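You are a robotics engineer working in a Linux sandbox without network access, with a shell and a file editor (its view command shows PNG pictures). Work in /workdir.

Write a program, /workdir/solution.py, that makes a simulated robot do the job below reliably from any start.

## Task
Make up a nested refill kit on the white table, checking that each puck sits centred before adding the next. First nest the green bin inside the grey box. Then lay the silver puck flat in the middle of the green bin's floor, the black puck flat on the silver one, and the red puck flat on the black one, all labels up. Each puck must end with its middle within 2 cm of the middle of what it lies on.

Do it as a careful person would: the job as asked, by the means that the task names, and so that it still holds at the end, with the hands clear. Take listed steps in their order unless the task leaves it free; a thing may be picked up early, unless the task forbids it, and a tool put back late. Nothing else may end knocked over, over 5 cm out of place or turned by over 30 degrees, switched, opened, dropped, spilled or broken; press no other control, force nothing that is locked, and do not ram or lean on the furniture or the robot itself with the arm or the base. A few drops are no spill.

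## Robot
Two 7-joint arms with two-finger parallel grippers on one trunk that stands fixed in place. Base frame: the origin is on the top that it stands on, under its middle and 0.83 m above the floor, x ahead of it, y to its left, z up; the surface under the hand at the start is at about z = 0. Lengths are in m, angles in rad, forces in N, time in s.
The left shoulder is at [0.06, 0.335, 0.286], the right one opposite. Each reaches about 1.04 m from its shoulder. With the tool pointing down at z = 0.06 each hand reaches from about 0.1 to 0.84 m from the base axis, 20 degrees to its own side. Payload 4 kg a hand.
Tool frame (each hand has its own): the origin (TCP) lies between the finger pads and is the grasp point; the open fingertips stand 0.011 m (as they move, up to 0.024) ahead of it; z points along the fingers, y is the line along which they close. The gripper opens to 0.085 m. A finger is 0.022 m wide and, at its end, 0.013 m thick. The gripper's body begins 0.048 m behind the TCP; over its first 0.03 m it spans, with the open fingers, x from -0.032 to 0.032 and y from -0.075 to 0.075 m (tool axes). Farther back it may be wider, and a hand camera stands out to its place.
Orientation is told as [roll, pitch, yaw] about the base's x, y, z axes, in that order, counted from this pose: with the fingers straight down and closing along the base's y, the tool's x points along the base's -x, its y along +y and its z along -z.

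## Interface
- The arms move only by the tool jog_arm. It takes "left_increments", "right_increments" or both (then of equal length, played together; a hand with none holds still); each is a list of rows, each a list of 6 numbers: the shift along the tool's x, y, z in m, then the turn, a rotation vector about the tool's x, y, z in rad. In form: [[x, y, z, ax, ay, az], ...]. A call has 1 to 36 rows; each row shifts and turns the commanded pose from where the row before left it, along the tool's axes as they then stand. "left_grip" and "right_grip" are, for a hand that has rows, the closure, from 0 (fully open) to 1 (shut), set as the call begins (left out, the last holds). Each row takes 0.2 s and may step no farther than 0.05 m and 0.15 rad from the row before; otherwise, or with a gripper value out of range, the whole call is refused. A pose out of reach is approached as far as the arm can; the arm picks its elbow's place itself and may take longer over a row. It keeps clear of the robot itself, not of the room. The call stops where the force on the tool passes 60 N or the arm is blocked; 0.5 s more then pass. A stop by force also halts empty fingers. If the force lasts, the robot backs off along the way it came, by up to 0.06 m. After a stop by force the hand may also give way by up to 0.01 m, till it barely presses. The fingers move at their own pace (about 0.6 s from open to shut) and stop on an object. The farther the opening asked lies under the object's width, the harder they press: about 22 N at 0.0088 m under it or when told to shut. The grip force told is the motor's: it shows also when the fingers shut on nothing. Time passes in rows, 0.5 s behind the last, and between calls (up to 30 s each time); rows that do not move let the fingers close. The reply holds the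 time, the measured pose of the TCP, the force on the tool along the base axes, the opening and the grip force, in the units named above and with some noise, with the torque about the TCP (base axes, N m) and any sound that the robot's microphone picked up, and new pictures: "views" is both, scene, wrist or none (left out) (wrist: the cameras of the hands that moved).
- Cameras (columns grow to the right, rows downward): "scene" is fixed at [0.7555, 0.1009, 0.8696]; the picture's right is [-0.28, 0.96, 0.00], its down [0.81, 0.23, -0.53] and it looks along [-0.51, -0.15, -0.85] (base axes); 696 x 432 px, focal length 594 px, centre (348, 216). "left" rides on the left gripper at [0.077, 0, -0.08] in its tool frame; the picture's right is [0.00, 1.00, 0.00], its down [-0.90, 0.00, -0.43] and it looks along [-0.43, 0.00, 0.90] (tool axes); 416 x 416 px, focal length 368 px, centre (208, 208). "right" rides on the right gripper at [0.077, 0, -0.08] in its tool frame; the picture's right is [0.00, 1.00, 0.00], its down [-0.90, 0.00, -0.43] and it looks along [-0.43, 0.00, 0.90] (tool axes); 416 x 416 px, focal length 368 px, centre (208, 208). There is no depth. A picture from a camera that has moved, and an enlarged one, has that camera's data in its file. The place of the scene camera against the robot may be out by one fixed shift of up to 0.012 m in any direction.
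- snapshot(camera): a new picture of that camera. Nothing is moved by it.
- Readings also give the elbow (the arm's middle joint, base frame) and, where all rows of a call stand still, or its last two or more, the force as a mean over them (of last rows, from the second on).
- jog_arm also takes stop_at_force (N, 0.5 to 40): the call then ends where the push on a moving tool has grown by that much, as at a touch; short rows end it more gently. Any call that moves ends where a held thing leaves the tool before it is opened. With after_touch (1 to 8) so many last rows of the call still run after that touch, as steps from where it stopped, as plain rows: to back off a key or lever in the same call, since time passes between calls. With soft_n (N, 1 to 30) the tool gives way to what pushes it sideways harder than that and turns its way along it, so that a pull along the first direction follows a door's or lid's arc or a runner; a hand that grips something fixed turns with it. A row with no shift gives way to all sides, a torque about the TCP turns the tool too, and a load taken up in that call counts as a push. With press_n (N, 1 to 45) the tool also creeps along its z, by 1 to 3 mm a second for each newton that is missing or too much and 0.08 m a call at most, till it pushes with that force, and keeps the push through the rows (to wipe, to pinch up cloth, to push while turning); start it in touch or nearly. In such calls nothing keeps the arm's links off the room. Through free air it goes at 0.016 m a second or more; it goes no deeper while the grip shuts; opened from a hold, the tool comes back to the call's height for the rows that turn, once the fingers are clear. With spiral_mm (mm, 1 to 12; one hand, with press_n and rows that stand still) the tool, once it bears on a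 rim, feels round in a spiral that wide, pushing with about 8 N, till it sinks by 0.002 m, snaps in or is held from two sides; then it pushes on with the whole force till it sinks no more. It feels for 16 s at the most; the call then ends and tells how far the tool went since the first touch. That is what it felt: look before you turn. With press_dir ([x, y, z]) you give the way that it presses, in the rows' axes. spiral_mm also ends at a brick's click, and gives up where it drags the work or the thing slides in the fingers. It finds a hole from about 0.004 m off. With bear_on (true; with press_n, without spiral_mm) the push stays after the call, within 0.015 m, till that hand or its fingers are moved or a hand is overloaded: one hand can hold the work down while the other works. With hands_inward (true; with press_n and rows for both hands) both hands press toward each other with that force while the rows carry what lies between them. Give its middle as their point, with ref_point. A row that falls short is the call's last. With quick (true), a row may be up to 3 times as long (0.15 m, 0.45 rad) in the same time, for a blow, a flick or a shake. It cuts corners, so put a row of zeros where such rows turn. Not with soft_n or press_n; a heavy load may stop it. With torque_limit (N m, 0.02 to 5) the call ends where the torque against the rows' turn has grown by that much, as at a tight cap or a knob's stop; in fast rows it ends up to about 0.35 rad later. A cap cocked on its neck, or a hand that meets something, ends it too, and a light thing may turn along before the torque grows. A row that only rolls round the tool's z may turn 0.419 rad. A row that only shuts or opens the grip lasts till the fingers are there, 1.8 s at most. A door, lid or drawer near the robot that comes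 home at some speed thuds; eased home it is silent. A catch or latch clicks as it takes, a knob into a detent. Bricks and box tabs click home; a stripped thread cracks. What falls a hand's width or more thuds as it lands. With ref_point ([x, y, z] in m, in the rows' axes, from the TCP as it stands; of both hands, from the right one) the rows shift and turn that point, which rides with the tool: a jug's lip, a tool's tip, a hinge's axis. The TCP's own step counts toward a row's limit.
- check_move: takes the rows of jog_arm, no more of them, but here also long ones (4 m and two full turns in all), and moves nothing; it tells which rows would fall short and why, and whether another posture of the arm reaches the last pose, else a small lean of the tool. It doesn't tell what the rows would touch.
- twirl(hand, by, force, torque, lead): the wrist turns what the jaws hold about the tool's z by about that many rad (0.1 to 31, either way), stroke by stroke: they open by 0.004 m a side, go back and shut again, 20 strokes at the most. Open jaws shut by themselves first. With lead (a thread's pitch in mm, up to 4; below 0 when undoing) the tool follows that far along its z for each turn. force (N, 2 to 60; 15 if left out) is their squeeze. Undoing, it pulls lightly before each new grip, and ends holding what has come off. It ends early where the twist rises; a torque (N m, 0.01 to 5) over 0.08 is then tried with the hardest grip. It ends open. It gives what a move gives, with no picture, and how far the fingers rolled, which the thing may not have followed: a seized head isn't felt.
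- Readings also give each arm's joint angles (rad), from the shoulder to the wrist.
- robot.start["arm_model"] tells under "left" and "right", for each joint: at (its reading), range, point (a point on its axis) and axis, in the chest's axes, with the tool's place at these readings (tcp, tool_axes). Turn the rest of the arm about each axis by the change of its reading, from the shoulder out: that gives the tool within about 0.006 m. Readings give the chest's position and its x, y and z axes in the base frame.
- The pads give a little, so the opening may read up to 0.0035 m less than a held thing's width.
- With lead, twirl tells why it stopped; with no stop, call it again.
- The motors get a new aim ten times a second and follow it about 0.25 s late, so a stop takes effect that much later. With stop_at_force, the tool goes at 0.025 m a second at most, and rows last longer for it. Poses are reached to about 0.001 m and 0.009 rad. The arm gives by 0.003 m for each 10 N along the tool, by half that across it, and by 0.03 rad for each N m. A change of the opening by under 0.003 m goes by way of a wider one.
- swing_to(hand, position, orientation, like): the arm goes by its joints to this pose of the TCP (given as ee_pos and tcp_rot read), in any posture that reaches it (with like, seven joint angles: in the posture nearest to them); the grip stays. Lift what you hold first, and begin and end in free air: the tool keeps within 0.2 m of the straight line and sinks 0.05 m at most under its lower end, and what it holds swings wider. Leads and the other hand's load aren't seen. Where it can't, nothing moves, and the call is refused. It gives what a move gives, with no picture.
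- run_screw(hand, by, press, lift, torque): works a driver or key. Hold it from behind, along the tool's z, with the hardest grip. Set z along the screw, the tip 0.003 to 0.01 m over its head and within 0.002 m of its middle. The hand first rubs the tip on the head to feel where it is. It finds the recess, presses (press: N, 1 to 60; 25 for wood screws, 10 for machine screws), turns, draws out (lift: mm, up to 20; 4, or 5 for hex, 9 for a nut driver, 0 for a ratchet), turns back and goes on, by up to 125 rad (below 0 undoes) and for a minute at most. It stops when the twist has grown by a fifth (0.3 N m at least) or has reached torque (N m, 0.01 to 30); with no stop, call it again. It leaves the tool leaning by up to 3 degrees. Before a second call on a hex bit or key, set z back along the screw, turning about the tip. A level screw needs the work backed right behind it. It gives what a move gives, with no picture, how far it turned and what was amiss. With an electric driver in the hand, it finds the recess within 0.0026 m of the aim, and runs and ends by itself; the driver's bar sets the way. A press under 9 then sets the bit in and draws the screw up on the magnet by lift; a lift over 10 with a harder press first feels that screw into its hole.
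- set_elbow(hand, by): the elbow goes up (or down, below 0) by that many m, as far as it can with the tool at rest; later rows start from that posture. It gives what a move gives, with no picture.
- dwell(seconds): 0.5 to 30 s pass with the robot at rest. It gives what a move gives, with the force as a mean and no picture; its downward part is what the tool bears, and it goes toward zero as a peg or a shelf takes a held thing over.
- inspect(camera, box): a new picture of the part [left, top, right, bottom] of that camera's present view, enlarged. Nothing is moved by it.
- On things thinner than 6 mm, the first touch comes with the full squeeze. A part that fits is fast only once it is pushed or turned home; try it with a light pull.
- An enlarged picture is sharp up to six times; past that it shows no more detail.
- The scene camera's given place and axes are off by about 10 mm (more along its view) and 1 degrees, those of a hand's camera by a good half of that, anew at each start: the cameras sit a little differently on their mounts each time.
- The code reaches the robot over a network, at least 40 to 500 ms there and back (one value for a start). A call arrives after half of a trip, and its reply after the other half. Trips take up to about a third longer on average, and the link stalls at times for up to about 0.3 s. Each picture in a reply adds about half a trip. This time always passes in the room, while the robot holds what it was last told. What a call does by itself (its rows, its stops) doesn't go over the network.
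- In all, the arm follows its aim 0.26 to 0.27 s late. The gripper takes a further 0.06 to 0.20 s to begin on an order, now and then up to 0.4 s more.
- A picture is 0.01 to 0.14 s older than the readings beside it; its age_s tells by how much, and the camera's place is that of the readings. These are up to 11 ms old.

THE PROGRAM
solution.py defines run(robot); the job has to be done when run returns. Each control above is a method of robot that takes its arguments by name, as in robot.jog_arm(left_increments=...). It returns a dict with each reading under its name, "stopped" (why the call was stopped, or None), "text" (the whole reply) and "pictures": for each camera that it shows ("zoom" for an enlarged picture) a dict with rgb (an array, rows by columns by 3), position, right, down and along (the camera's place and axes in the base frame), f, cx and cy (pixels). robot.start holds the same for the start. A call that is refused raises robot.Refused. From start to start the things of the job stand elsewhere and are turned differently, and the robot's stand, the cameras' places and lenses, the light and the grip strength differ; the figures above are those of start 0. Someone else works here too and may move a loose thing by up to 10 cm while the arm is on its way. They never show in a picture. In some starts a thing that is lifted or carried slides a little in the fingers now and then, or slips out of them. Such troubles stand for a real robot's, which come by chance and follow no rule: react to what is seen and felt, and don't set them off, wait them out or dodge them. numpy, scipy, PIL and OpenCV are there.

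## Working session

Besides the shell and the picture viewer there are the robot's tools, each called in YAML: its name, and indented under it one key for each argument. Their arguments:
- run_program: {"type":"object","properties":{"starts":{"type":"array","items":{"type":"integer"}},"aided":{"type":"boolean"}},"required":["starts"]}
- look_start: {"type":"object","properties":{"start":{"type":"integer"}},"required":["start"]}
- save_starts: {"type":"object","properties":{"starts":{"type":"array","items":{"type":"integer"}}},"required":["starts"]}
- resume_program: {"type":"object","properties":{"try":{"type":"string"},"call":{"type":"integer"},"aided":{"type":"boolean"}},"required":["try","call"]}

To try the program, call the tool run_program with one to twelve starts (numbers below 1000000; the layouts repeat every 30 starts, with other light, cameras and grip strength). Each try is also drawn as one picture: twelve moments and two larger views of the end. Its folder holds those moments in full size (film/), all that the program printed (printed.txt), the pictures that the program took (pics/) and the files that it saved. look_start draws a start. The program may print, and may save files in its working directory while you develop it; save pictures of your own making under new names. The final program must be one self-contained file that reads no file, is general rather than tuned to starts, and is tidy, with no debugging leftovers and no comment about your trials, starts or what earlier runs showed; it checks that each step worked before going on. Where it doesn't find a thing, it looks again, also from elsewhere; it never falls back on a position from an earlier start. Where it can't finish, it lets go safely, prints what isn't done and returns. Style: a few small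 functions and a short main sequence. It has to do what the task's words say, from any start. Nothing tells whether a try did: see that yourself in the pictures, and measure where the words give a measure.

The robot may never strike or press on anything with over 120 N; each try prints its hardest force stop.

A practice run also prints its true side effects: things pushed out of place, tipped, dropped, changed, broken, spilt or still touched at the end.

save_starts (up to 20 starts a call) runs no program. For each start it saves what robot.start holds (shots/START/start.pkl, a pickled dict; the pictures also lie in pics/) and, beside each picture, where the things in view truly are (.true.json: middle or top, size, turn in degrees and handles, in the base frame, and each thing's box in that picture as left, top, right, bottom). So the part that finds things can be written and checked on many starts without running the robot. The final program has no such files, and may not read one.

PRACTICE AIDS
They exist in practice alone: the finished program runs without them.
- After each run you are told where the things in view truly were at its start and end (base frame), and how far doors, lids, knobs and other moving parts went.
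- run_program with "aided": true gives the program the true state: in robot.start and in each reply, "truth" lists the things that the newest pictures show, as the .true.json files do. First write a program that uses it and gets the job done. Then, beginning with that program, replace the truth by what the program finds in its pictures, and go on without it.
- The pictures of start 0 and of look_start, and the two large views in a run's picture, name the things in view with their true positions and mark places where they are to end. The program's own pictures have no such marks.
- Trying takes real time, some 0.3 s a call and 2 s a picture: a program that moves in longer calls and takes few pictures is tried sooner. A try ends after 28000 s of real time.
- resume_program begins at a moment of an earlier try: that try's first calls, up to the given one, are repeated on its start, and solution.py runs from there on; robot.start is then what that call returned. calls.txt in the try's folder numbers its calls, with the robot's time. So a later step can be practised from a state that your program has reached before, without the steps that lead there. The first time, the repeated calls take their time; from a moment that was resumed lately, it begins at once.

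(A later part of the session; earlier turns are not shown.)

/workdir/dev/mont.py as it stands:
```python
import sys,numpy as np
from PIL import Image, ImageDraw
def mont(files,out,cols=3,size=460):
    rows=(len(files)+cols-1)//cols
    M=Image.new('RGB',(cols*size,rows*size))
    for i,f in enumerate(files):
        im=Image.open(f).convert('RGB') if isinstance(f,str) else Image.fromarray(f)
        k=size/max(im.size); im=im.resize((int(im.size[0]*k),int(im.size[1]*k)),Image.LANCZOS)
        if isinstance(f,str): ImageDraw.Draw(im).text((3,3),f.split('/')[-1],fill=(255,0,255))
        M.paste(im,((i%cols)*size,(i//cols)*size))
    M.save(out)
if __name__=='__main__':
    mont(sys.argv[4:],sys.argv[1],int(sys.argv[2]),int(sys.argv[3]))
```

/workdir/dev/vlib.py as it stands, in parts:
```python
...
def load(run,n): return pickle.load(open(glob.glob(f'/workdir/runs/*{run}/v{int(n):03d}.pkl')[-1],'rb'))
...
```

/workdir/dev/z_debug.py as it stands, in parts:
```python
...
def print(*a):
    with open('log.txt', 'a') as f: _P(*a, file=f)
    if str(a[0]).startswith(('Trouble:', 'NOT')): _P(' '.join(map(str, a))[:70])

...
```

run_program:
  starts: [120,122,125,126,128,129,130,132,133,136,139,143]
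  aided: true

```text
start 120: the program ran to its end; ended at 693 s after 269 calls; force stops 0; side effects: red puck was dropped, not set down; picture: runs/016_start120/film.png
truly, at the start (base frame, m): parts bin middle [0.309, 0.269, 0.036], turned -94.0 degrees; spare box top [0.211, 0.036, 0.004], turned -111.0 degrees; puck middle [0.543, -0.114, 0.01], turned 23.0 degrees; puck middle [0.131, -0.155, 0.01], turned -118.0 degrees; puck middle [0.307, -0.393, 0.01], turned 77.0 degrees; clipboard middle [0.56, 0.183, 0.009], turned 0.0 degrees; cross screwdriver middle [0.46, -0.167, 0.015], turned -84.0 degrees; ring binder middle [0.5, 0.45, 0.159], turned -90.0 degrees; parts box middle [0.211, 0.036, 0.03], turned -111.0 degrees; hex key set middle [0.5, -0.45, 0.014], turned -100.0 degrees
truly, at the end (base frame, m): parts bin middle [0.205, 0.038, 0.04], turned 158.0 degrees; spare box top [0.211, 0.036, 0.004], turned -111.0 degrees; puck middle [0.212, 0.036, 0.017], turned 142.0 degrees; first green parts bin top [0.206, 0.037, 0.007], turned 158.0 degrees; puck middle [0.215, 0.035, 0.036], turned 19.0 degrees; puck middle [0.213, 0.034, 0.054], turned 81.0 degrees; spray bottle trigger middle [0.42, -0.633, 0.225], turned to -0.0 degrees (shut 0.0, open 20.0); ring binder middle [0.5, 0.45, 0.159], turned -90.0 degrees
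truly, parts that move: spray bottle trigger turns from 0 (shut) to 20 (open) degrees: -0 at the start, -0 to -0 on the way, -0 at the end
Trouble: the black is not in the fingers
Trouble: dropped red [0.007 0.004]
Trouble: the red lay where no hand could take it
Trouble: the red lay where no hand could take it
Trouble: stopped in row 7 (right hand): the held thing left the tool;

start 122: the program ran to its end; ended at 335 s after 119 calls; force stops 0; side effects: red puck was dropped, not set down; picture: runs/016_start122/film.png
truly, at the start (base frame, m): parts bin middle [0.302, 0.422, 0.036], turned -178.0 degrees; spare box top [0.224, -0.111, 0.004], turned 80.0 degrees; puck middle [0.443, -0.068, 0.01], turned -18.0 degrees; first green parts bin top [0.303, 0.422, 0.003], turned -178.0 degrees; puck middle [0.153, 0.016, 0.01], turned 72.0 degrees; puck middle [0.302, -0.266, 0.01], turned 125.0 degrees; ring binder middle [0.55, 0.5, 0.159], turned -90.0 degrees; clipboard middle [0.61, 0.149, 0.009], turned 0.0 degrees; parts box middle [0.224, -0.111, 0.03], turned 80.0 degrees; cross screwdriver middle [0.51, -0.201, 0.015], turned -84.0 degrees
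truly, at the end (base frame, m): parts bin middle [0.223, -0.109, 0.04], turned -10.0 degrees; puck middle [0.211, -0.112, 0.017], turned 56.0 degrees; first green parts bin top [0.222, -0.109, 0.007], turned -10.0 degrees; puck middle [0.341, 0.131, 0.01], turned 119.0 degrees; puck middle [0.25, -0.12, 0.017], turned 35.0 degrees; spray bottle trigger middle [0.47, -0.583, 0.225], turned to -0.0 degrees (shut 0.0, open 20.0)
truly, parts that move: spray bottle trigger turns from 0 (shut) to 20 (open) degrees: -0 at the start, -0 to -0 on the way, -0 at the end
Trouble: dropped red [ 0.032 -0.011]
Trouble: the red lay where no hand could take it
Trouble: the red lay where no hand could take it
Trouble: the red lay where no hand could take it
Trouble: the red lay where no hand could take it
NOT DONE: the bin does not sit on the box.
NOT DONE: the silver does not sit on the bin.
NOT DONE: the black does not sit on the silver.
NOT DONE: the red does not sit on the black.

start 125: the program ran to its end; ended at 403 s after 162 calls; force stops 0; side effects: red puck was dropped, not set down; picture: runs/016_start125/film.png
truly, at the start (base frame, m): parts bin middle [0.232, 0.393, 0.036], turned -74.0 degrees; spare box top [0.223, -0.015, 0.004], turned -84.0 degrees; puck middle [0.378, -0.062, 0.01], turned -171.0 degrees; first green parts bin top [0.231, 0.394, 0.003], turned -74.0 degrees; puck middle [0.074, -0.112, 0.01], turned 45.0 degrees; puck middle [0.204, -0.233, 0.01], turned -2.0 degrees; ring binder middle [0.55, 0.4, 0.159], turned -90.0 degrees; cross screwdriver middle [0.51, -0.303, 0.015], turned -84.0 degrees; parts box middle [0.223, -0.015, 0.03], turned -84.0 degrees; clipboard middle [0.61, 0.047, 0.009], turned 0.0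 degrees
truly, at the end (base frame, m): parts bin middle [0.224, -0.003, 0.04], turned 6.0 degrees; spare box top [0.223, -0.015, 0.004], turned -84.0 degrees; puck middle [0.319, -0.208, 0.01], turned -86.0 degrees; first green parts bin top [0.224, -0.003, 0.007], turned 6.0 degrees; puck middle [0.399, 0.031, 0.01], turned 126.0 degrees; puck middle [0.258, -0.006, 0.017], turned -71.0 degrees
Trouble: dropped red [ 0.002 -0.023]
Trouble: the red lay where no hand could take it
Trouble: the red lay where no hand could take it
Trouble: the red lay where no hand could take it
Trouble: the red lay where no hand could take it
NOT DONE: the bin does not sit on the box.
NOT DONE: the silver does not sit on the bin.
NOT DONE: the black does not sit on the silver.
NOT DONE: the red does not sit on the black.

start 126: the program ran to its end; ended at 544 s after 233 calls; force stops 0; side effects: red puck was dropped, not set down; picture: runs/016_start126/film.png
truly, at the start (base frame, m): parts bin middle [0.237, 0.277, 0.036], turned 116.0 degrees; spare box top [0.284, 0.009, 0.004], turned -4.0 degrees; puck middle [0.446, -0.106, 0.01], turned -146.0 degrees; first green parts bin top [0.238, 0.277, 0.003], turned 116.0 degrees; puck middle [0.119, -0.066, 0.01], turned 3.0 degrees; puck middle [0.41, -0.202, 0.01], turned -123.0 degrees; ring binder middle [0.55, 0.45, 0.159], turned -90.0 degrees; parts box middle [0.284, 0.009, 0.03], turned -4.0 degrees; clipboard middle [0.61, 0.092, 0.009], turned 0.0 degrees; cross screwdriver middle [0.51, -0.258, 0.015], turned -84.0 degrees
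truly, at the end (base frame, m): parts bin middle [0.276, 0.017, 0.04], turned 85.0 degrees; spare box top [0.284, 0.009, 0.004], turned -4.0 degrees; puck middle [0.276, 0.007, 0.017], turned -129.0 degrees; first green parts bin top [0.276, 0.016, 0.007], turned 85.0 degrees; puck middle [0.277, 0.009, 0.036], turned -5.0 degrees; puck middle [0.275, 0.01, 0.054], turned -84.0 degrees
truly, parts that move: spray bottle trigger turns from 0 (shut) to 20 (open) degrees: -0 at the start, -0 to -0 on the way, -0 at the end
Trouble: the silver is not in the fingers
Trouble: dropped red [-0.022 -0.031]
Trouble: the red lay where no hand could take it

start 128: the program ran to its end; ended at 357 s after 136 calls; force stops 0; side effects: none; picture: runs/016_start128/film.png
truly, at the start (base frame, m): parts bin middle [0.187, 0.314, 0.036], turned -93.0 degrees; spare box top [0.218, 0.019, 0.004], turned -23.0 degrees; puck middle [0.209, -0.239, 0.01], turned 91.0 degrees; first green parts bin top [0.187, 0.315, 0.003], turned -93.0 degrees; puck middle [0.093, -0.173, 0.01], turned 127.0 degrees; puck middle [0.188, -0.308, 0.01], turned -6.0 degrees; cross screwdriver middle [0.362, -0.15, 0.015], turned -84.0 degrees; hex key set middle [0.55, -0.4, 0.014], turned -100.0 degrees; clipboard middle [0.462, 0.2, 0.009], turned 0.0 degrees; parts box middle [0.218, 0.019, 0.03], turned -23.0 degrees
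truly, at the end (base frame, m): parts bin middle [0.215, 0.024, 0.04], turned -112.0 degrees; puck middle [0.217, 0.034, 0.017], turned 81.0 degrees; puck middle [0.218, 0.033, 0.036], turned 120.0 degrees; puck middle [0.218, 0.034, 0.054], turned -40.0 degrees; spray bottle trigger middle [0.47, -0.583, 0.225], turned to -0.0 degrees (shut 0.0, open 20.0)
truly, parts that move: spray bottle trigger turns from 0 (shut) to 20 (open) degrees: -0 at the start, -0 to -0 on the way, -0 at the end
Trouble: stopped in row 7 (left hand): the held thing left the tool; t
Trouble: dropped silver [-0.001 -0.001]

start 129: the program ran to its end; ended at 502 s after 213 calls; force stops 0; side effects: red puck doesn't lie flat; picture: runs/016_start129/film.png
truly, at the start (base frame, m): parts bin middle [0.258, 0.294, 0.036], turned 9.0 degrees; spare box top [0.343, 0.113, 0.004], turned -78.0 degrees; puck middle [0.428, -0.155, 0.01], turned -161.0 degrees; first green parts bin top [0.257, 0.294, 0.003], turned 9.0 degrees; puck middle [0.13, -0.026, 0.01], turned 129.0 degrees; puck middle [0.201, -0.337, 0.01], turned 103.0 degrees; cross screwdriver middle [0.51, -0.152, 0.015], turned -84.0 degrees; parts box middle [0.343, 0.113, 0.03], turned -78.0 degrees; ring binder middle [0.55, 0.4, 0.159], turned -90.0 degrees
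truly, at the end (base frame, m): parts bin middle [0.274, 0.109, 0.04], turned 12.0 degrees; spare box top [0.306, 0.105, 0.004], turned -78.0 degrees; puck middle [0.4, -0.029, 0.01], turned -126.0 degrees; first green parts bin top [0.273, 0.109, 0.007], turned 12.0 degrees; puck middle [0.341, -0.15, 0.01], turned 33.0 degrees; puck middle [0.302, 0.13, 0.026], turned 102.0 degrees
Trouble: dropped red [0.013 0.026]
Trouble: the red lay where no hand could take it
Trouble: the black did not take the red at the right height
Trouble: the red lay where no hand could take it
Trouble: the black did not take the red at the right height
Trouble: the red lay where no hand could take it
Trouble: the red lay where no hand could take it
NOT DONE: the bin does not sit on the box.
NOT DONE: the silver does not sit on the bin.
NOT DONE: the black does not sit on the silver.
NOT DONE: the red does not sit on the black.

start 130: the program ran to its end; ended at 280 s after 114 calls; force stops 0; side effects: black puck was dropped, not set down; black puck doesn't lie flat; picture: runs/016_start130/film.png
truly, at the start (base frame, m): parts bin middle [0.103, 0.176, 0.036], turned -18.0 degrees; spare box top [0.383, -0.014, 0.004], turned -9.0 degrees; puck middle [0.591, -0.119, 0.01], turned 38.0 degrees; puck middle [0.142, 0.017, 0.01], turned 111.0 degrees; puck middle [0.374, -0.404, 0.01], turned -121.0 degrees; cross screwdriver middle [0.51, -0.214, 0.015], turned -84.0 degrees; parts box middle [0.383, -0.014, 0.03], turned -9.0 degrees; ring binder middle [0.55, 0.4, 0.159], turned -90.0 degrees
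truly, at the end (base frame, m): parts bin middle [0.379, -0.016, 0.04], turned -100.0 degrees; puck middle [0.379, -0.024, 0.017], turned 73.0 degrees; first green parts bin top [0.379, -0.015, 0.007], turned -100.0 degrees; puck middle [0.388, 0.011, 0.027], turned 167.0 degrees; puck middle [0.374, -0.404, 0.01], turned -121.0 degrees
Trouble: dropped black [-0.001  0.032]
Trouble: the black lay where no hand could take it
Trouble: the silver cannot be taken as planned
Trouble: the black lay where no hand could take it
Trouble: the black lay where no hand could take it
Trouble: the black lay where no hand could take it
NOT DONE: the bin does not sit on the box.
NOT DONE: the silver does not sit on the bin.
NOT DONE: the black does not sit on the silver.
NOT DONE: the red does not sit on the black.

start 132: the program ran to its end; ended at 701 s after 245 calls; force stops 0; side effects: red puck was dropped, not set down; red puck doesn't lie flat; picture: runs/016_start132/film.png
truly, at the start (base frame, m): parts bin middle [0.217, 0.437, 0.036], turned -115.0 degrees; spare box top [0.266, 0.032, 0.004], turned -8.0 degrees; puck middle [0.348, -0.202, 0.01], turned 119.0 degrees; puck middle [0.104, -0.065, 0.01], turned -42.0 degrees; puck middle [0.215, -0.394, 0.01], turned 115.0 degrees; ring binder middle [0.5, 0.4, 0.159], turned -90.0 degrees; clipboard middle [0.56, 0.142, 0.009], turned 0.0 degrees; parts box middle [0.266, 0.032, 0.03], turned -8.0 degrees; cross screwdriver middle [0.46, -0.208, 0.015], turned -84.0 degrees
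truly, at the end (base frame, m): parts bin middle [0.268, 0.029, 0.04], turned -99.0 degrees; puck middle [0.271, 0.038, 0.017], turned 152.0 degrees; puck middle [0.27, 0.041, 0.036], turned -23.0 degrees; puck middle [0.244, 0.113, 0.024], turned 92.0 degrees; ring binder middle [0.5, 0.4, 0.159], turned -90.0 degrees
truly, parts that move: spray bottle trigger turns from 0 (shut) to 20 (open) degrees: -0 at the start, -0 to -0 on the way, -0 at the end
Trouble: dropped red [0.008 0.016]
Trouble: the red cannot be found
Trouble: the red cannot be found
Trouble: the red cannot be found
Trouble: the red cannot be found
NOT DONE: the red does not sit on the black.

start 133: the program ran to its end; ended at 340 s after 132 calls; force stops 0; side effects: black puck was dropped, not set down; picture: runs/016_start133/film.png
truly, at the start (base frame, m): parts bin middle [0.218, 0.331, 0.036], turned 30.0 degrees; spare box top [0.327, -0.001, 0.004], turned -158.0 degrees; puck middle [0.294, -0.18, 0.01], turned 118.0 degrees; puck middle [0.109, -0.089, 0.01], turned 96.0 degrees; puck middle [0.209, -0.202, 0.01], turned -157.0 degrees; ring binder middle [0.55, 0.5, 0.159], turned -90.0 degrees; clipboard middle [0.61, 0.142, 0.009], turned 0.0 degrees; parts box middle [0.327, -0.001, 0.03], turned -158.0 degrees; cross screwdriver middle [0.51, -0.208, 0.015], turned -84.0 degrees
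truly, at the end (base frame, m): parts bin middle [0.336, -0.005, 0.04], turned -71.0 degrees; spare box top [0.327, -0.001, 0.004], turned -158.0 degrees; puck middle [0.422, 0.15, 0.01], turned 97.0 degrees; first green parts bin top [0.336, -0.004, 0.007], turned -71.0 degrees; puck middle [0.329, 0.005, 0.017], turned -27.0 degrees; puck middle [0.209, -0.202, 0.01], turned -157.0 degrees; spray bottle trigger middle [0.47, -0.583, 0.225], turned to -0.0 degrees (shut 0.0, open 20.0)
truly, parts that move: spray bottle trigger turns from 0 (shut) to 20 (open) degrees: -0 at the start, -0 to -0 on the way, -0 at the end
Trouble: dropped black [0.007 0.017]
Trouble: the black lay where no hand could take it
Trouble: the black lay where no hand could take it
Trouble: the black lay where no hand could take it
Trouble: the black lay where no hand could take it
NOT DONE: the bin does not sit on the box.
NOT DONE: the silver does not sit on the bin.
NOT DONE: the black does not sit on the silver.
NOT DONE: the red does not sit on the black.

start 136: the program ran to its end; ended at 286 s after 117 calls; force stops 0; side effects: none; picture: runs/016_start136/film.png
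truly, at the start (base frame, m): parts bin middle [0.313, 0.241, 0.036], turned -30.0 degrees; puck middle [0.417, -0.094, 0.01], turned 129.0 degrees; first green parts bin top [0.313, 0.241, 0.003], turned -30.0 degrees; puck middle [0.139, -0.001, 0.01], turned 178.0 degrees; puck middle [0.176, -0.28, 0.01], turned -82.0 degrees; ring binder middle [0.55, 0.4, 0.159], turned -90.0 degrees; cross screwdriver middle [0.51, -0.172, 0.015], turned -84.0 degrees; parts box middle [0.141, 0.146, 0.03], turned 0.0 degrees
truly, at the end (base frame, m): parts bin middle [0.145, 0.147, 0.04], turned -91.0 degrees; spare box top [0.141, 0.146, 0.004], turned 0.0 degrees; puck middle [0.146, 0.155, 0.017], turned -133.0 degrees; first green parts bin top [0.145, 0.148, 0.007], turned -91.0 degrees; puck middle [0.148, 0.156, 0.036], turned -106.0 degrees; puck middle [0.147, 0.156, 0.054], turned 151.0 degrees
Trouble: stopped in row 7 (right hand): the held thing left the tool; 
Trouble: stopped in row 10 (left hand): the held thing left the tool;

start 139: the program ran to its end; ended at 513 s after 191 calls; force stops 0; side effects: red puck was dropped, not set down; red puck doesn't lie flat; picture: runs/016_start139/film.png
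truly, at the start (base frame, m): parts bin middle [0.246, 0.39, 0.036], turned 115.0 degrees; spare box top [0.283, 0.096, 0.004], turned -131.0 degrees; puck middle [0.325, -0.258, 0.01], turned 81.0 degrees; first green parts bin top [0.246, 0.389, 0.003], turned 115.0 degrees; puck middle [0.205, -0.065, 0.01], turned 111.0 degrees; puck middle [0.297, -0.324, 0.01], turned -76.0 degrees; ring binder middle [0.55, 0.45, 0.159], turned -90.0 degrees; cross screwdriver middle [0.51, -0.122, 0.015], turned -84.0 degrees; parts box middle [0.283, 0.096, 0.03], turned -131.0 degrees; clipboard middle [0.61, 0.228, 0.009], turned 0.0 degrees
truly, at the end (base frame, m): parts bin middle [0.287, 0.096, 0.04], turned -41.0 degrees; spare box top [0.283, 0.096, 0.004], turned -131.0 degrees; puck middle [0.277, 0.098, 0.017], turned 106.0 degrees; first green parts bin top [0.287, 0.097, 0.007], turned -41.0 degrees; puck middle [0.278, 0.097, 0.036], turned 167.0 degrees; puck middle [0.212, 0.125, 0.023], turned -131.0 degrees; spray bottle trigger middle [0.47, -0.633, 0.225], turned to -0.0 degrees (shut 0.0, open 20.0)
truly, parts that move: spray bottle trigger turns from 0 (shut) to 20 (open) degrees: -0 at the start, -0 to -0 on the way, -0 at the end
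Trouble: stopped in row 7 (left hand): the held thing left the tool; t
Trouble: dropped red [-0.023 -0.001]
Trouble: the red is not where it was
Trouble: the red is not where it was
Trouble: the red is not where it was
Trouble: the red is not where it was
NOT DONE: the red does not sit on the black.

start 143: the program ran to its end; ended at 342 s after 145 calls; force stops 0; side effects: none; picture: runs/016_start143/film.png
truly, at the start (base frame, m): parts bin middle [0.301, 0.335, 0.036], turned 0.0 degrees; spare box top [0.169, 0.065, 0.004], turned -153.0 degrees; puck middle [0.403, -0.207, 0.01], turned -147.0 degrees; first green parts bin top [0.3, 0.335, 0.003], turned 0.0 degrees; puck middle [0.294, -0.393, 0.01], turned -134.0 degrees; puck middle [0.385, -0.416, 0.01], turned 52.0 degrees; ring binder middle [0.55, 0.4, 0.159], turned -90.0 degrees; clipboard middle [0.61, 0.155, 0.009], turned 0.0 degrees; parts box middle [0.169, 0.065, 0.03], turned -153.0 degrees; cross screwdriver middle [0.51, -0.195, 0.015], turned -84.0 degrees
truly, at the end (base frame, m): parts bin middle [0.16, 0.078, 0.04], turned 115.0 degrees; spare box top [0.17, 0.065, 0.004], turned -153.0 degrees; puck middle [0.166, 0.07, 0.017], turned 149.0 degrees; first green parts bin top [0.161, 0.077, 0.007], turned 115.0 degrees; puck middle [0.166, 0.078, 0.035], turned 42.0 degrees; puck middle [0.162, 0.078, 0.054], turned -146.0 degrees
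truly, parts that move: spray bottle trigger turns from 0 (shut) to 20 (open) degrees: -0 at the start, -0 to -0 on the way, -0 at the end
Trouble: the silver is not in the fingers
Trouble: dropped silver [ 0.034 -0.011]
Trouble: the silver lay where no hand could take it
Trouble: the silver lay where no hand could take it
Trouble: the silver cannot be taken as planned
```

```bash
cd /workdir && for s in 120 126; do echo == $s; sed -n '/dropped/,$p' runs/016_start$s/log.txt | grep -v " box m\| bin m" | cut -c1-130; done
```

```text
== 120
Trouble: dropped red [0.007 0.004]
  v27 z0.33 red m0.0
  v28 z0.30 red m0.0
  v29 z0.52 red m0.0
  v30 z0.51 red m0.0
  v31 z0.52 red m0.0
  v32 z0.52 red m0.0
  v33 z0.51 red m0.0
  v34 z0.51 red m0.0
  v35 z0.51 red m0.0
  v36 z0.52 red m0.0
  v37 z0.51 red m0.0
  v38 z0.52 red m0.0
  v39 z0.51 red m0.0
  v40 z0.51 red m0.0
  v41 z0.71 red m1.0 at [ 0.226 -0.01   0.026] up0 err [ 4. -8. -1.] tilt 62
plan black right cost 7.0 w 0.052 pitch 8 to [0.262 0.229 0.027] t=396.3 call 137
  v42 z0.24 black m2.7 at [0.214 0.034 0.036] up1 err [0. 1. 0.] tilt 0
  v43 z0.22 black m2.7 at [0.215 0.034 0.036] up1 err [1. 1. 0.] tilt 0
release black [-0.  0. -1.] 0.0373
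  v44 z0.25 black m2.7 at [0.262 0.23  0.01 ] up1 err [2. 1. 0.] tilt 0
drag red up0 in bin [-0.031  0.037  0.022] call 152
Trouble: the red lay where no hand could take it
  v46 z0.34 red m2.0 at [0.227 0.002 0.016] up1 err [1. 1. 0.] tilt 0
plan silver right cost 6.7 w 0.052 pitch 8 to [0.38  0.128 0.027] t=454.0 call 163
  v47 z0.25 silver m2.2 at [0.213 0.035 0.017] up1 err [2. 0. 0.] tilt 0
  v48 z0.20 silver m2.3 at [0.212 0.035 0.016] up1 err [1. 0. 0.] tilt 0
release silver [ 1. -0. -6.] 0.0372
  v49 z0.24 silver m2.1 at [0.361 0.191 0.01 ] up1 err [ 1. -0.  0.] tilt 0
drag red up1 in bin [-0.033  0.022  0.012] call 178
  rub [-0.014  0.029] went [-0.013  0.03   0.   ]
Trouble: the red lay where no hand could take it
  v51 z0.33 red m2.8 at [0.213 0.03  0.016] up1 err [1. 1. 0.] tilt 0
plan red right cost 6.4 w 0.052 pitch -8 to [0.402 0.01  0.027] t=518.0 call 190
  v52 z0.22 red m2.8 at [0.214 0.03  0.016] up1 err [2. 1. 0.] tilt 0
  v53 z0.18 red m2.8 at [0.214 0.03  0.016] up1 err [2. 1. 0.] tilt 0
release red [-1.  1. -3.] 0.0371
  v54 z0.23 red m2.7 at [ 0.521 -0.012  0.009] up1 err [ 1. -1. -0.] tilt 0
plan silver right cost 5.1 w 0.066 pitch 0 to [0.214 0.03  0.033] t=552.0 call 205
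  v55 z0.24 silver m2.4 at [0.361 0.19  0.01 ] up1 err [ 1. -1.  0.] tilt 0
  v56 z0.18 silver m2.0 at [0.361 0.19  0.01 ] up1 err [ 1. -1.  0.] tilt 0
Trouble: stopped in row 7 (right hand): the held thing left the tool; the commanded pose is now the measured one
  v57 z0.33 silver m2.2 at [0.348 0.203 0.01 ] up1 err [ 1. -1.  0.] tilt 0
plan silver right cost 5.1 w 0.066 pitch 0 to [0.214 0.03  0.033] t=578.2 call 219
  v58 z0.23 silver m2.4 at [0.348 0.203 0.01 ] up1 err [ 1. -1.  0.] tilt 0
  v59 z0.18 silver m2.1 at [0.348 0.203 0.01 ] up1 err [ 1. -1.  0.] tilt 0
release silver [ 1. -1.  1.] 0.0379
  v62 z0.24 silver m2.5 at [0.213 0.037 0.016] up1 err [1. 1. 0.] tilt 0
plan black right cost 5.5 w 0.066 pitch 8 to [0.214 0.035 0.053] t=610.9 call 235
  v63 z0.25 black m2.7 at [0.261 0.23  0.01 ] up1 err [1. 1. 0.] tilt 0
  v64 z0.20 black m2.7 at [0.261 0.23  0.01 ] up1 err [1. 1. 0.] tilt 0
  v65 z0.25 silver m1.2 at [0.208 0.044 0.016] up1 err [-4.  8.  0.] tilt 0 BAD
release black [-4.  1. -3.] 0.0371
  v67 z0.25 black m2.7 at [0.215 0.036 0.036] up1 err [0. 1. 0.] tilt 0
plan red right cost 1.3 w 0.066 pitch 8 to [0.215 0.034 0.072] t=644.4 call 251
  v68 z0.25 red m2.8 at [ 0.521 -0.011  0.01 ] up1 err [1. 0. 0.] tilt 0
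  v69 z0.20 red m2.8 at [ 0.521 -0.011  0.01 ] up1 err [1. 0. 0.] tilt 0
  v70 z0.25 black m2.2 at [0.216 0.036 0.036] up1 err [1. 1. 0.] tilt 0
release red [ 1. -2. -2.] 0.0377
  v72 z0.24 red m2.7 at [0.214 0.035 0.055] up1 err [1. 1. 0.] tilt 0
The bin sits on the box, 6 mm off its middle.
The silver sits on the bin, 8 mm off its middle.
The black sits on the silver, 2 mm off its middle.
The red sits on the black, 1 mm off its middle.
T 692.8
== 126
Trouble: dropped red [-0.022 -0.031]
  v28 z0.34 red m1.0 at [ 0.246 -0.016  0.016] up-1 err [1. 0. 0.] tilt 180
plan black left cost 6.7 w 0.052 pitch 8 to [ 0.438 -0.011  0.027] t=232.3 call 99
  v29 z0.25 black m2.7 at [0.278 0.004 0.036] up1 err [-1.  0.  0.] tilt 0
  v30 z0.23 black m2.7 at [0.279 0.004 0.036] up1 err [-0.  0.  0.] tilt 0
release black [ 1. -0.  0.] 0.0378
  v31 z0.26 black m2.7 at [ 0.44  -0.009  0.01 ] up1 err [0. 1. 0.] tilt 0
plan silver left cost 6.8 w 0.052 pitch 8 to [ 0.418 -0.11   0.027] t=267.2 call 113
  v32 z0.25 silver m2.6 at [0.278 0.004 0.016] up1 err [0. 1. 0.] tilt 0
  v33 z0.21 silver m2.7 at [0.279 0.004 0.016] up1 err [1. 1. 0.] tilt 0
release silver [-1. -0. -0.] 0.0377
  v34 z0.25 silver m2.1 at [ 0.42  -0.109  0.009] up1 err [ 1.  1. -0.] tilt 0
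drag red up-1 in bin [-0.027  0.027  0.012] call 127
  rub [0.028 0.016] went [0.028 0.015 0.   ]
Trouble: the red lay where no hand could take it
  v36 z0.34 red m1.7 at [ 0.273 -0.     0.016] up-1 err [1. 1. 0.] tilt 180
plan red left cost 6.6 w 0.052 pitch -8 to [0.422 0.151 0.027] t=330.0 call 139
  v37 z0.23 red m1.7 at [0.273 0.    0.016] up-1 err [1. 1. 0.] tilt 180
  v38 z0.24 red m1.7 at [ 0.273 -0.001  0.016] up-1 err [1. 0. 0.] tilt 180
  v39 z0.20 red m1.7 at [ 0.273 -0.001  0.016] up-1 err [1. 0. 0.] tilt 180
release red [-0. -2.  1.] 0.0375
  v40 z0.25 red m1.7 at [ 0.321 -0.189  0.01 ] up-1 err [-1.  0.  0.] tilt 180
plan silver left cost 5.1 w 0.066 pitch -0 to [0.275 0.004 0.033] t=369.0 call 155
  v41 z0.24 silver m2.5 at [ 0.42  -0.109  0.01 ] up1 err [1. 1. 0.] tilt 0
  v42 z0.19 silver m2.5 at [ 0.419 -0.11   0.01 ] up1 err [0. 0. 0.] tilt 0
release silver [-1. -0. -0.] 0.0382
  v45 z0.24 silver m2.6 at [0.276 0.009 0.016] up1 err [-0.  2.  0.] tilt 0
plan black left cost 5.8 w 0.066 pitch -8 to [0.277 0.007 0.053] t=402.4 call 171
  v46 z0.23 black m2.7 at [ 0.44  -0.009  0.01 ] up1 err [-0.  1.  0.] tilt 0
  v47 z0.18 black m2.6 at [ 0.441 -0.009  0.01 ] up1 err [1. 1. 0.] tilt 0
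  v48 z0.23 silver m2.4 at [0.276 0.008 0.016] up1 err [-0.  1.  0.] tilt 0
release black [ 1. -0. -0.] 0.0374
  v50 z0.23 black m2.7 at [0.277 0.009 0.035] up1 err [-0.  0. -0.] tilt 0
plan red left cost 3.0 w 0.066 pitch 50 to [ 0.448 -0.075  0.034] t=434.0 call 187
  v51 z0.27 red m1.7 at [ 0.321 -0.189  0.01 ] up-1 err [-1. -0.  0.] tilt 180
  v52 z0.22 red m1.7 at [ 0.321 -0.189  0.01 ] up-1 err [-1.  0.  0.] tilt 180
release red [-1.  1.  1.] 0.0375
  v53 z0.17 red m1.7 at [ 0.439 -0.091  0.019] up0 err [-1.  1.  0.] tilt 90
plan red left cost 3.5 w 0.052 pitch 50 to [ 0.41  -0.183  0.028] t=465.2 call 201
  v54 z0.27 red m1.7 at [ 0.44  -0.092  0.019] up0 err [ 0. -0.  0.] tilt 90
  v55 z0.22 red m1.7 at [ 0.439 -0.092  0.019] up0 err [-1.  0.  0.] tilt 90
release red [ 0. -0.  1.] 0.038
  v56 z0.17 red m2.4 at [ 0.399 -0.187  0.01 ] up1 err [0. 1. 0.] tilt 0
plan red left cost 1.4 w 0.066 pitch -8 to [0.279 0.008 0.072] t=498.1 call 215
  v57 z0.23 red m2.7 at [ 0.399 -0.188  0.01 ] up1 err [0. 0. 0.] tilt 0
  v58 z0.18 red m2.7 at [ 0.399 -0.188  0.01 ] up1 err [0. 0. 0.] tilt 0
  v59 z0.23 black m2.7 at [0.277 0.009 0.035] up1 err [ 0.  0. -0.] tilt 0
release red [-1. -1. -1.] 0.0376
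  v61 z0.23 red m2.8 at [0.276 0.011 0.054] up1 err [ 1.  1. -0.] tilt 0
The bin sits on the box, 7 mm off its middle.
The silver sits on the bin, 4 mm off its middle.
The black sits on the silver, 1 mm off its middle.
The red sits on the black, 2 mm off its middle.
T 544.0
```

```bash
cd /workdir && for s in 122 125 129 130 133 139; do echo == $s; sed -n '/dropped/,$p' runs/016_start$s/log.txt | grep -v " box m\| bin m\|NOT DONE\|m0.0$" | cut -c1-100 | head -24; done
```

```text
== 122
Trouble: dropped red [ 0.032 -0.011]
  v25 z0.32 red m1.0 at [ 0.248 -0.119  0.017] up-1 err [-2.  1.  0.] tilt 180
plan black right cost 7.1 w 0.052 pitch -8 to [0.239 0.072 0.027] t=212.5 call 85
  v26 z0.21 black m2.8 at [ 0.209 -0.111  0.036] up1 err [-1. -0.  0.] tilt 0
  v27 z0.18 black m2.8 at [ 0.21  -0.111  0.036] up1 err [-0. -0.  0.] tilt 0
release black [-1.  1.  1.] 0.0375
  v28 z0.21 black m2.7 at [0.34  0.131 0.01 ] up1 err [-1. -0.  0.] tilt 0
drag red up-1 in bin [ 0.029 -0.001  0.012] call 100
Trouble: the red lay where no hand could take it
  v30 z0.32 red m1.7 at [ 0.249 -0.119  0.016] up-1 err [-1.  1.  0.] tilt 180
drag red up-1 in bin [ 0.028 -0.003  0.012] call 106
Trouble: the red lay where no hand could take it
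  v32 z0.32 red m1.7 at [ 0.248 -0.118  0.016] up-1 err [-2.  2.  0.] tilt 180
drag red up-1 in bin [ 0.027 -0.003  0.012] call 111
Trouble: the red lay where no hand could take it
  v34 z0.32 red m1.6 at [ 0.249 -0.119  0.016] up-1 err [-1.  1.  0.] tilt 180
drag red up-1 in bin [ 0.028 -0.004  0.012] call 116
Trouble: the red lay where no hand could take it
T 334.9
== 125
Trouble: dropped red [ 0.002 -0.023]
  v24 z0.33 red m1.0 at [ 0.258 -0.043  0.026] up0 err [-1. -3.  0.] tilt 90
plan black left cost 6.5 w 0.052 pitch 8 to [ 0.3   -0.208  0.027] t=209.1 call 84
  v25 z0.24 black m2.8 at [ 0.214 -0.007  0.036] up1 err [ 1. -2.  0.] tilt 0
  v26 z0.20 black m2.7 at [ 0.213 -0.007  0.036] up1 err [-0. -2.  0.] tilt 0
  v27 z0.19 black m2.7 at [ 0.213 -0.007  0.036] up1 err [ 0. -2.  0.] tilt 0
release black [ 0. -1.  0.] 0.0381
  v28 z0.22 black m2.7 at [0.401 0.03  0.009] up1 err [ 2. -1. -0.] tilt 0
plan silver left cost 6.5 w 0.052 pitch 0 to [ 0.38  -0.11   0.026] t=252.9 call 101
  v29 z0.23 silver m2.7 at [ 0.218 -0.021  0.016] up1 err [ 0. -1.  0.] tilt 0
  v30 z0.19 silver m2.7 at [ 0.218 -0.02   0.016] up1 err [-0. -0.  0.] tilt 0
release silver [-1. -1.  1.] 0.0378
  v31 z0.24 silver m2.1 at [ 0.32 -0.21  0.01] up1 err [ 1. -2.  0.] tilt 0
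drag red up0 in bin [ 0.031 -0.028  0.022] call 116
  rub [-0.008  0.029] went [-0.008  0.029 -0.004]
Trouble: the red lay where no hand could take it
  v33 z0.33 red m1.0 at [ 0.258 -0.025  0.026] up0 err [ 1. -1. -0.] tilt 90
drag red up0 in bin [ 0.032 -0.024  0.022] call 128
  rub [-0.006  0.029] went [-0.005  0.029 -0.012]
Trouble: the red lay where no hand could take it
  v35 z0.33 red m1.0 at [ 0.258 -0.025  0.026] up0 err [ 0.  0. -0.] tilt 90
drag red up0 in bin [ 0.032 -0.024  0.022] call 140
  rub [-0.008  0.029] went [-0.007  0.029 -0.012]
Trouble: the red lay where no hand could take it
== 129
Trouble: dropped red [0.013 0.026]
  v24 z0.34 red m1.0 at [0.383 0.145 0.023] up0 err [ 0. -0. -4.] tilt 90
plan black left cost 6.9 w 0.052 pitch -8 to [ 0.339 -0.072  0.027] t=234.0 call 93
  v25 z0.23 black m2.8 at [0.336 0.117 0.036] up1 err [-1. -0.  0.] tilt 0
  v26 z0.20 black m2.7 at [0.336 0.117 0.036] up1 err [-1. -0.  0.] tilt 0
release black [-0.  0.  0.] 0.0376
  v27 z0.23 black m2.8 at [ 0.34 -0.15  0.01] up1 err [-1.  0.  0.] tilt 0
plan silver left cost 6.9 w 0.052 pitch -8 to [ 0.399 -0.092  0.027] t=267.5 call 110
  v28 z0.23 silver m2.5 at [0.337 0.117 0.016] up1 err [-1.  1.  0.] tilt 0
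  v29 z0.18 silver m2.6 at [0.337 0.116 0.016] up1 err [-1. -0.  0.] tilt 0
release silver [-1. -0.  0.] 0.038
  v30 z0.23 silver m2.3 at [ 0.4   -0.029  0.01 ] up1 err [-0. -0.  0.] tilt 0
drag red up0 in bin [0.044 0.02  0.019] call 126
  rub [-0.03  -0.004] went [-0.028 -0.003 -0.001]
Trouble: the red lay where no hand could take it
  v32 z0.34 red m1.0 at [0.357 0.144 0.023] up0 err [-1.  1. -3.] tilt 90
plan red left cost 4.6 w 0.066 pitch 0 to [ 0.3   -0.05   0.036] t=326.9 call 138
  v33 z0.24 red m1.7 at [0.356 0.144 0.023] up0 err [-2.  1. -3.] tilt 90
  v34 z0.20 red m1.7 at [0.357 0.144 0.023] up0 err [-1.  1. -3.] tilt 90
Trouble: the black did not take the red at the right height
release red [  1.   2. -17.] 0.0269
  v35 z0.24 red m1.7 at [0.347 0.141 0.026] up0 err [-0. -0.  0.] tilt 90
drag red up0 in bin [0.032 0.018 0.022] call 159
  rub [-0.029 -0.006] went [-0.028 -0.006 -0.   ]
== 130
Trouble: dropped black [-0.001  0.032]
  v20 z0.33 black m1.0 at [0.383 0.02  0.019] up0 err [ 0. -1. -6.] tilt 90
drag black up0 in bin [-0.032 -0.003  0.015] call 67
  rub [ 0.014 -0.027] went [ 0.013 -0.027 -0.001]
Trouble: the black lay where no hand could take it
  v22 z0.33 black m1.6 at [0.39  0.005 0.019] up0 err [ 2. -7. -8.] tilt 60 BAD
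plan silver right cost 6.8 w 0.052 pitch -8 to [0.222 0.111 0.027] t=187.5 call 79
  v23 z0.21 silver m2.3 at [ 0.38  -0.025  0.016] up1 err [ 1. -2.  0.] tilt 0
Trouble: the silver cannot be taken as planned
drag black up0 in bin [-0.024  0.006  0.015] call 83
Trouble: the black lay where no hand could take it
  v25 z0.33 black m1.7 at [0.387 0.009 0.019] up0 err [-1. -3. -8.] tilt 60 BAD
drag black up0 in bin [-0.027  0.002  0.015] call 94
Trouble: the black lay where no hand could take it
  v27 z0.33 black m1.7 at [0.387 0.009 0.019] up0 err [-1. -2. -8.] tilt 60 BAD
drag black up0 in bin [-0.027  0.002  0.015] call 105
Trouble: the black lay where no hand could take it
T 280.0
== 133
Trouble: dropped black [0.007 0.017]
  v20 z0.30 black m1.0 at [0.357 0.024 0.026] up0 err [-0. -3.  0.] tilt 90
plan silver left cost 7.1 w 0.052 pitch 8 to [0.421 0.152 0.027] t=192.5 call 73
  v21 z0.24 silver m2.4 at [0.326 0.001 0.017] up1 err [-1. -1.  0.] tilt 0
  v22 z0.20 silver m2.5 at [0.326 0.001 0.017] up1 err [-1. -1.  0.] tilt 0
release silver [ 0. -1.  0.] 0.0381
  v23 z0.24 silver m2.1 at [0.42  0.149 0.009] up1 err [-2. -1. -0.] tilt 0
drag black up0 in bin [-0.014  0.034  0.022] call 87
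  rub [-0.016 -0.026] went [-0.015 -0.025 -0.008]
Trouble: the black lay where no hand could take it
  v25 z0.33 black m1.0 at [0.344 0.028 0.045] up0 err [-4. -5. 19.] tilt 90 BAD
drag black up0 in bin [-0.029  0.02   0.041] call 99
Trouble: the black lay where no hand could take it
  v27 z0.33 black m1.0 at [0.347 0.032 0.026] up0 err [-1. -1.  0.] tilt 90
drag black up0 in bin [-0.031  0.023  0.022] call 110
  rub [-0.015 -0.026] went [-0.014 -0.025  0.   ]
Trouble: the black lay where no hand could take it
  v29 z0.33 black m1.7 at [0.33  0.009 0.026] up0 err [-2. -0.  1.] tilt 90
drag black up0 in bin [-0.015 -0.     0.022] call 122
  rub [-0.018 -0.024] went [-0.018 -0.024 -0.001]
Trouble: the black lay where no hand could take it
T 340.2
== 139
Trouble: dropped red [-0.023 -0.001]
  v35 z0.51 red m1.0 at [ 0.534 -0.482  0.019] up0 err [ 322. -607.   -4.] tilt 90 BAD
plan red right cost 2.9 w 0.066 pitch -0 to [ 0.46  -0.29   0.036] t=331.8 call 121
Trouble: the red is not where it was
  v41 z0.51 red m1.6 at [ 0.536 -0.482  0.019] up0 err [ 324. -607.   -4.] tilt 90 BAD
plan red right cost 3.1 w 0.066 pitch -0 to [ 0.56  -0.31   0.036] t=379.2 call 140
Trouble: the red is not where it was
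  v47 z0.51 red m1.6 at [ 0.535 -0.482  0.019] up0 err [ 323. -607.   -4.] tilt 90 BAD
plan red right cost 4.8 w 0.066 pitch 0 to [ 0.46  -0.29   0.036] t=438.6 call 163
Trouble: the red is not where it was
  v53 z0.51 red m1.6 at [ 0.536 -0.482  0.019] up0 err [ 324. -607.   -4.] tilt 90 BAD
plan red right cost 5.1 w 0.066 pitch -0 to [ 0.56  -0.31   0.036] t=484.1 call 182
Trouble: the red is not where it was
The bin sits on the box, 6 mm off its middle.
The silver sits on the bin, 9 mm off its middle.
The black sits on the silver, 1 mm off its middle.
T 513.4
```

```bash
cd /workdir && cat dev/show.py | head -30; python3 - <<'E'
import pickle,glob,numpy as np
np.set_printoptions(precision=3,suppress=True)
for s,ns in ((129,range(30,42)),(125,range(31,38)),(133,range(23,31)),(120,range(49,52)),(126,range(34,37))):
    print('==',s)
    for n in ns:
        try: v=pickle.load(open(f'runs/016_start{s}/v{n:03d}.pkl','rb'))
        except: continue
        o=v['out']; t={k:o[k][:2,3] for k in ('box','bin') if k in o}
        vic='black' if s==133 else 'red'
        if 'bin' in o and vic in o: t['rel']=(np.linalg.inv(o['bin'])@o[vic])[:3,3]
        print(n,v['call'],t)
E
sed -n '127,133p' runs/016_start129/calls.txt | cut -c1-330
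```

```text
import sys,pickle; sys.path.insert(0,'/workdir/dev')
from mont import *
d=sys.argv[1]; ims=[]
for a in sys.argv[4:]:
    dd,n=(a.split(':') if ':' in a else (d,a))
    import glob
    v=pickle.load(open(glob.glob(f'/workdir/runs/*{dd}/v{int(n):03d}.pkl')[-1],'rb')); im=Image.fromarray(v['pic']['rgb']); ImageDraw.Draw(im).text((3,3),f"{dd}:{n} {v['cam']}",fill=(255,0,255)); ims.append(np.array(im))
mont(ims,'/workdir/dev/m.png',int(sys.argv[2]),int(sys.argv[3]))
== 129
30 126 {'box': array([0.343, 0.113]), 'bin': array([0.347, 0.119]), 'rel': array([0.04 , 0.019, 0.022])}
31 136 {'box': array([0.343, 0.113]), 'bin': array([0.321, 0.116]), 'rel': array([0.042, 0.019, 0.022])}
32 138 {'box': array([0.343, 0.113]), 'bin': array([0.321, 0.116]), 'rel': array([0.042, 0.019, 0.022])}
33 140 {'box': array([0.343, 0.113]), 'bin': array([0.321, 0.116]), 'rel': array([0.042, 0.019, 0.022])}
34 142 {'box': array([0.343, 0.113]), 'bin': array([0.321, 0.116]), 'rel': array([0.042, 0.019, 0.022])}
35 158 {'box': array([0.343, 0.113]), 'bin': array([0.316, 0.117]), 'rel': array([0.035, 0.018, 0.022])}
36 169 {'box': array([0.325, 0.109]), 'bin': array([0.292, 0.112]), 'rel': array([0.036, 0.018, 0.022])}
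37 171 {'box': array([0.325, 0.109]), 'bin': array([0.292, 0.112]), 'rel': array([0.036, 0.018, 0.022])}
38 173 {'box': array([0.325, 0.109]), 'bin': array([0.292, 0.112]), 'rel': array([0.036, 0.018, 0.022])}
39 175 {'box': array([0.325, 0.109]), 'bin': array([0.292, 0.112]), 'rel': array([0.036, 0.018, 0.022])}
40 189 {'box': array([0.309, 0.106]), 'bin': array([0.283, 0.112]), 'rel': array([0.032, 0.015, 0.022])}
41 200 {'box': array([0.306, 0.105]), 'bin': array([0.274, 0.109]), 'rel': array([0.032, 0.015, 0.022])}
== 125
31 116 {'box': array([ 0.223, -0.015]), 'bin': array([ 0.226, -0.018]), 'rel': array([ 0.033, -0.026,  0.022])}
32 126 {'box': array([ 0.223, -0.015]), 'bin': array([ 0.223, -0.003]), 'rel': array([ 0.032, -0.024,  0.022])}
33 128 {'box': array([ 0.223, -0.015]), 'bin': array([ 0.223, -0.003]), 'rel': array([ 0.032, -0.024,  0.022])}
34 138 {'box': array([ 0.223, -0.015]), 'bin': array([ 0.223, -0.004]), 'rel': array([ 0.033, -0.025,  0.022])}
35 140 {'box': array([ 0.223, -0.015]), 'bin': array([ 0.223, -0.004]), 'rel': array([ 0.033, -0.025,  0.022])}
36 150 {'box': array([ 0.223, -0.015]), 'bin': array([ 0.223, -0.004]), 'rel': array([ 0.033, -0.025,  0.022])}
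37 152 {'box': array([ 0.223, -0.015]), 'bin': array([ 0.223, -0.004]), 'rel': array([ 0.033, -0.025,  0.022])}
== 133
23 87 {'box': array([ 0.327, -0.001]), 'bin': array([ 0.336, -0.005]), 'rel': array([-0.023,  0.03 ,  0.022])}
24 97 {'box': array([ 0.327, -0.001]), 'bin': array([ 0.336, -0.005]), 'rel': array([-0.032,  0.024,  0.022])}
25 99 {'box': array([ 0.327, -0.001]), 'bin': array([ 0.336, -0.005]), 'rel': array([-0.032,  0.024,  0.022])}
26 108 {'box': array([ 0.327, -0.001]), 'bin': array([ 0.336, -0.005]), 'rel': array([-0.032,  0.024,  0.022])}
27 110 {'box': array([ 0.327, -0.001]), 'bin': array([ 0.336, -0.005]), 'rel': array([-0.032,  0.024,  0.022])}
28 120 {'box': array([ 0.327, -0.001]), 'bin': array([ 0.336, -0.005]), 'rel': array([-0.015,  0.001,  0.022])}
29 122 {'box': array([ 0.327, -0.001]), 'bin': array([ 0.336, -0.005]), 'rel': array([-0.015,  0.001,  0.022])}
== 120
49 178 {'box': array([0.211, 0.036]), 'bin': array([0.206, 0.037]), 'rel': array([-0.032,  0.027,  0.013])}
50 188 {'box': array([0.211, 0.036]), 'bin': array([0.206, 0.037]), 'rel': array([-0.009,  0.005,  0.013])}
51 190 {'box': array([0.211, 0.036]), 'bin': array([0.206, 0.037]), 'rel': array([-0.009,  0.005,  0.013])}
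== 126
34 127 {'box': array([0.284, 0.009]), 'bin': array([0.275, 0.012]), 'rel': array([-0.031,  0.027,  0.013])}
35 137 {'box': array([0.284, 0.009]), 'bin': array([0.276, 0.012]), 'rel': array([-0.013,  0.003,  0.013])}
36 139 {'box': array([0.284, 0.009]), 'bin': array([0.276, 0.012]), 'rel': array([-0.013,  0.003,  0.013])}
127 308.6 s jog_arm
128 309.9 s jog_arm
129 313.4 s jog_arm
130 316.4 s jog_arm
131 317.6 s jog_arm
132 319.0 s jog_arm
133 320.5 s dwell
```

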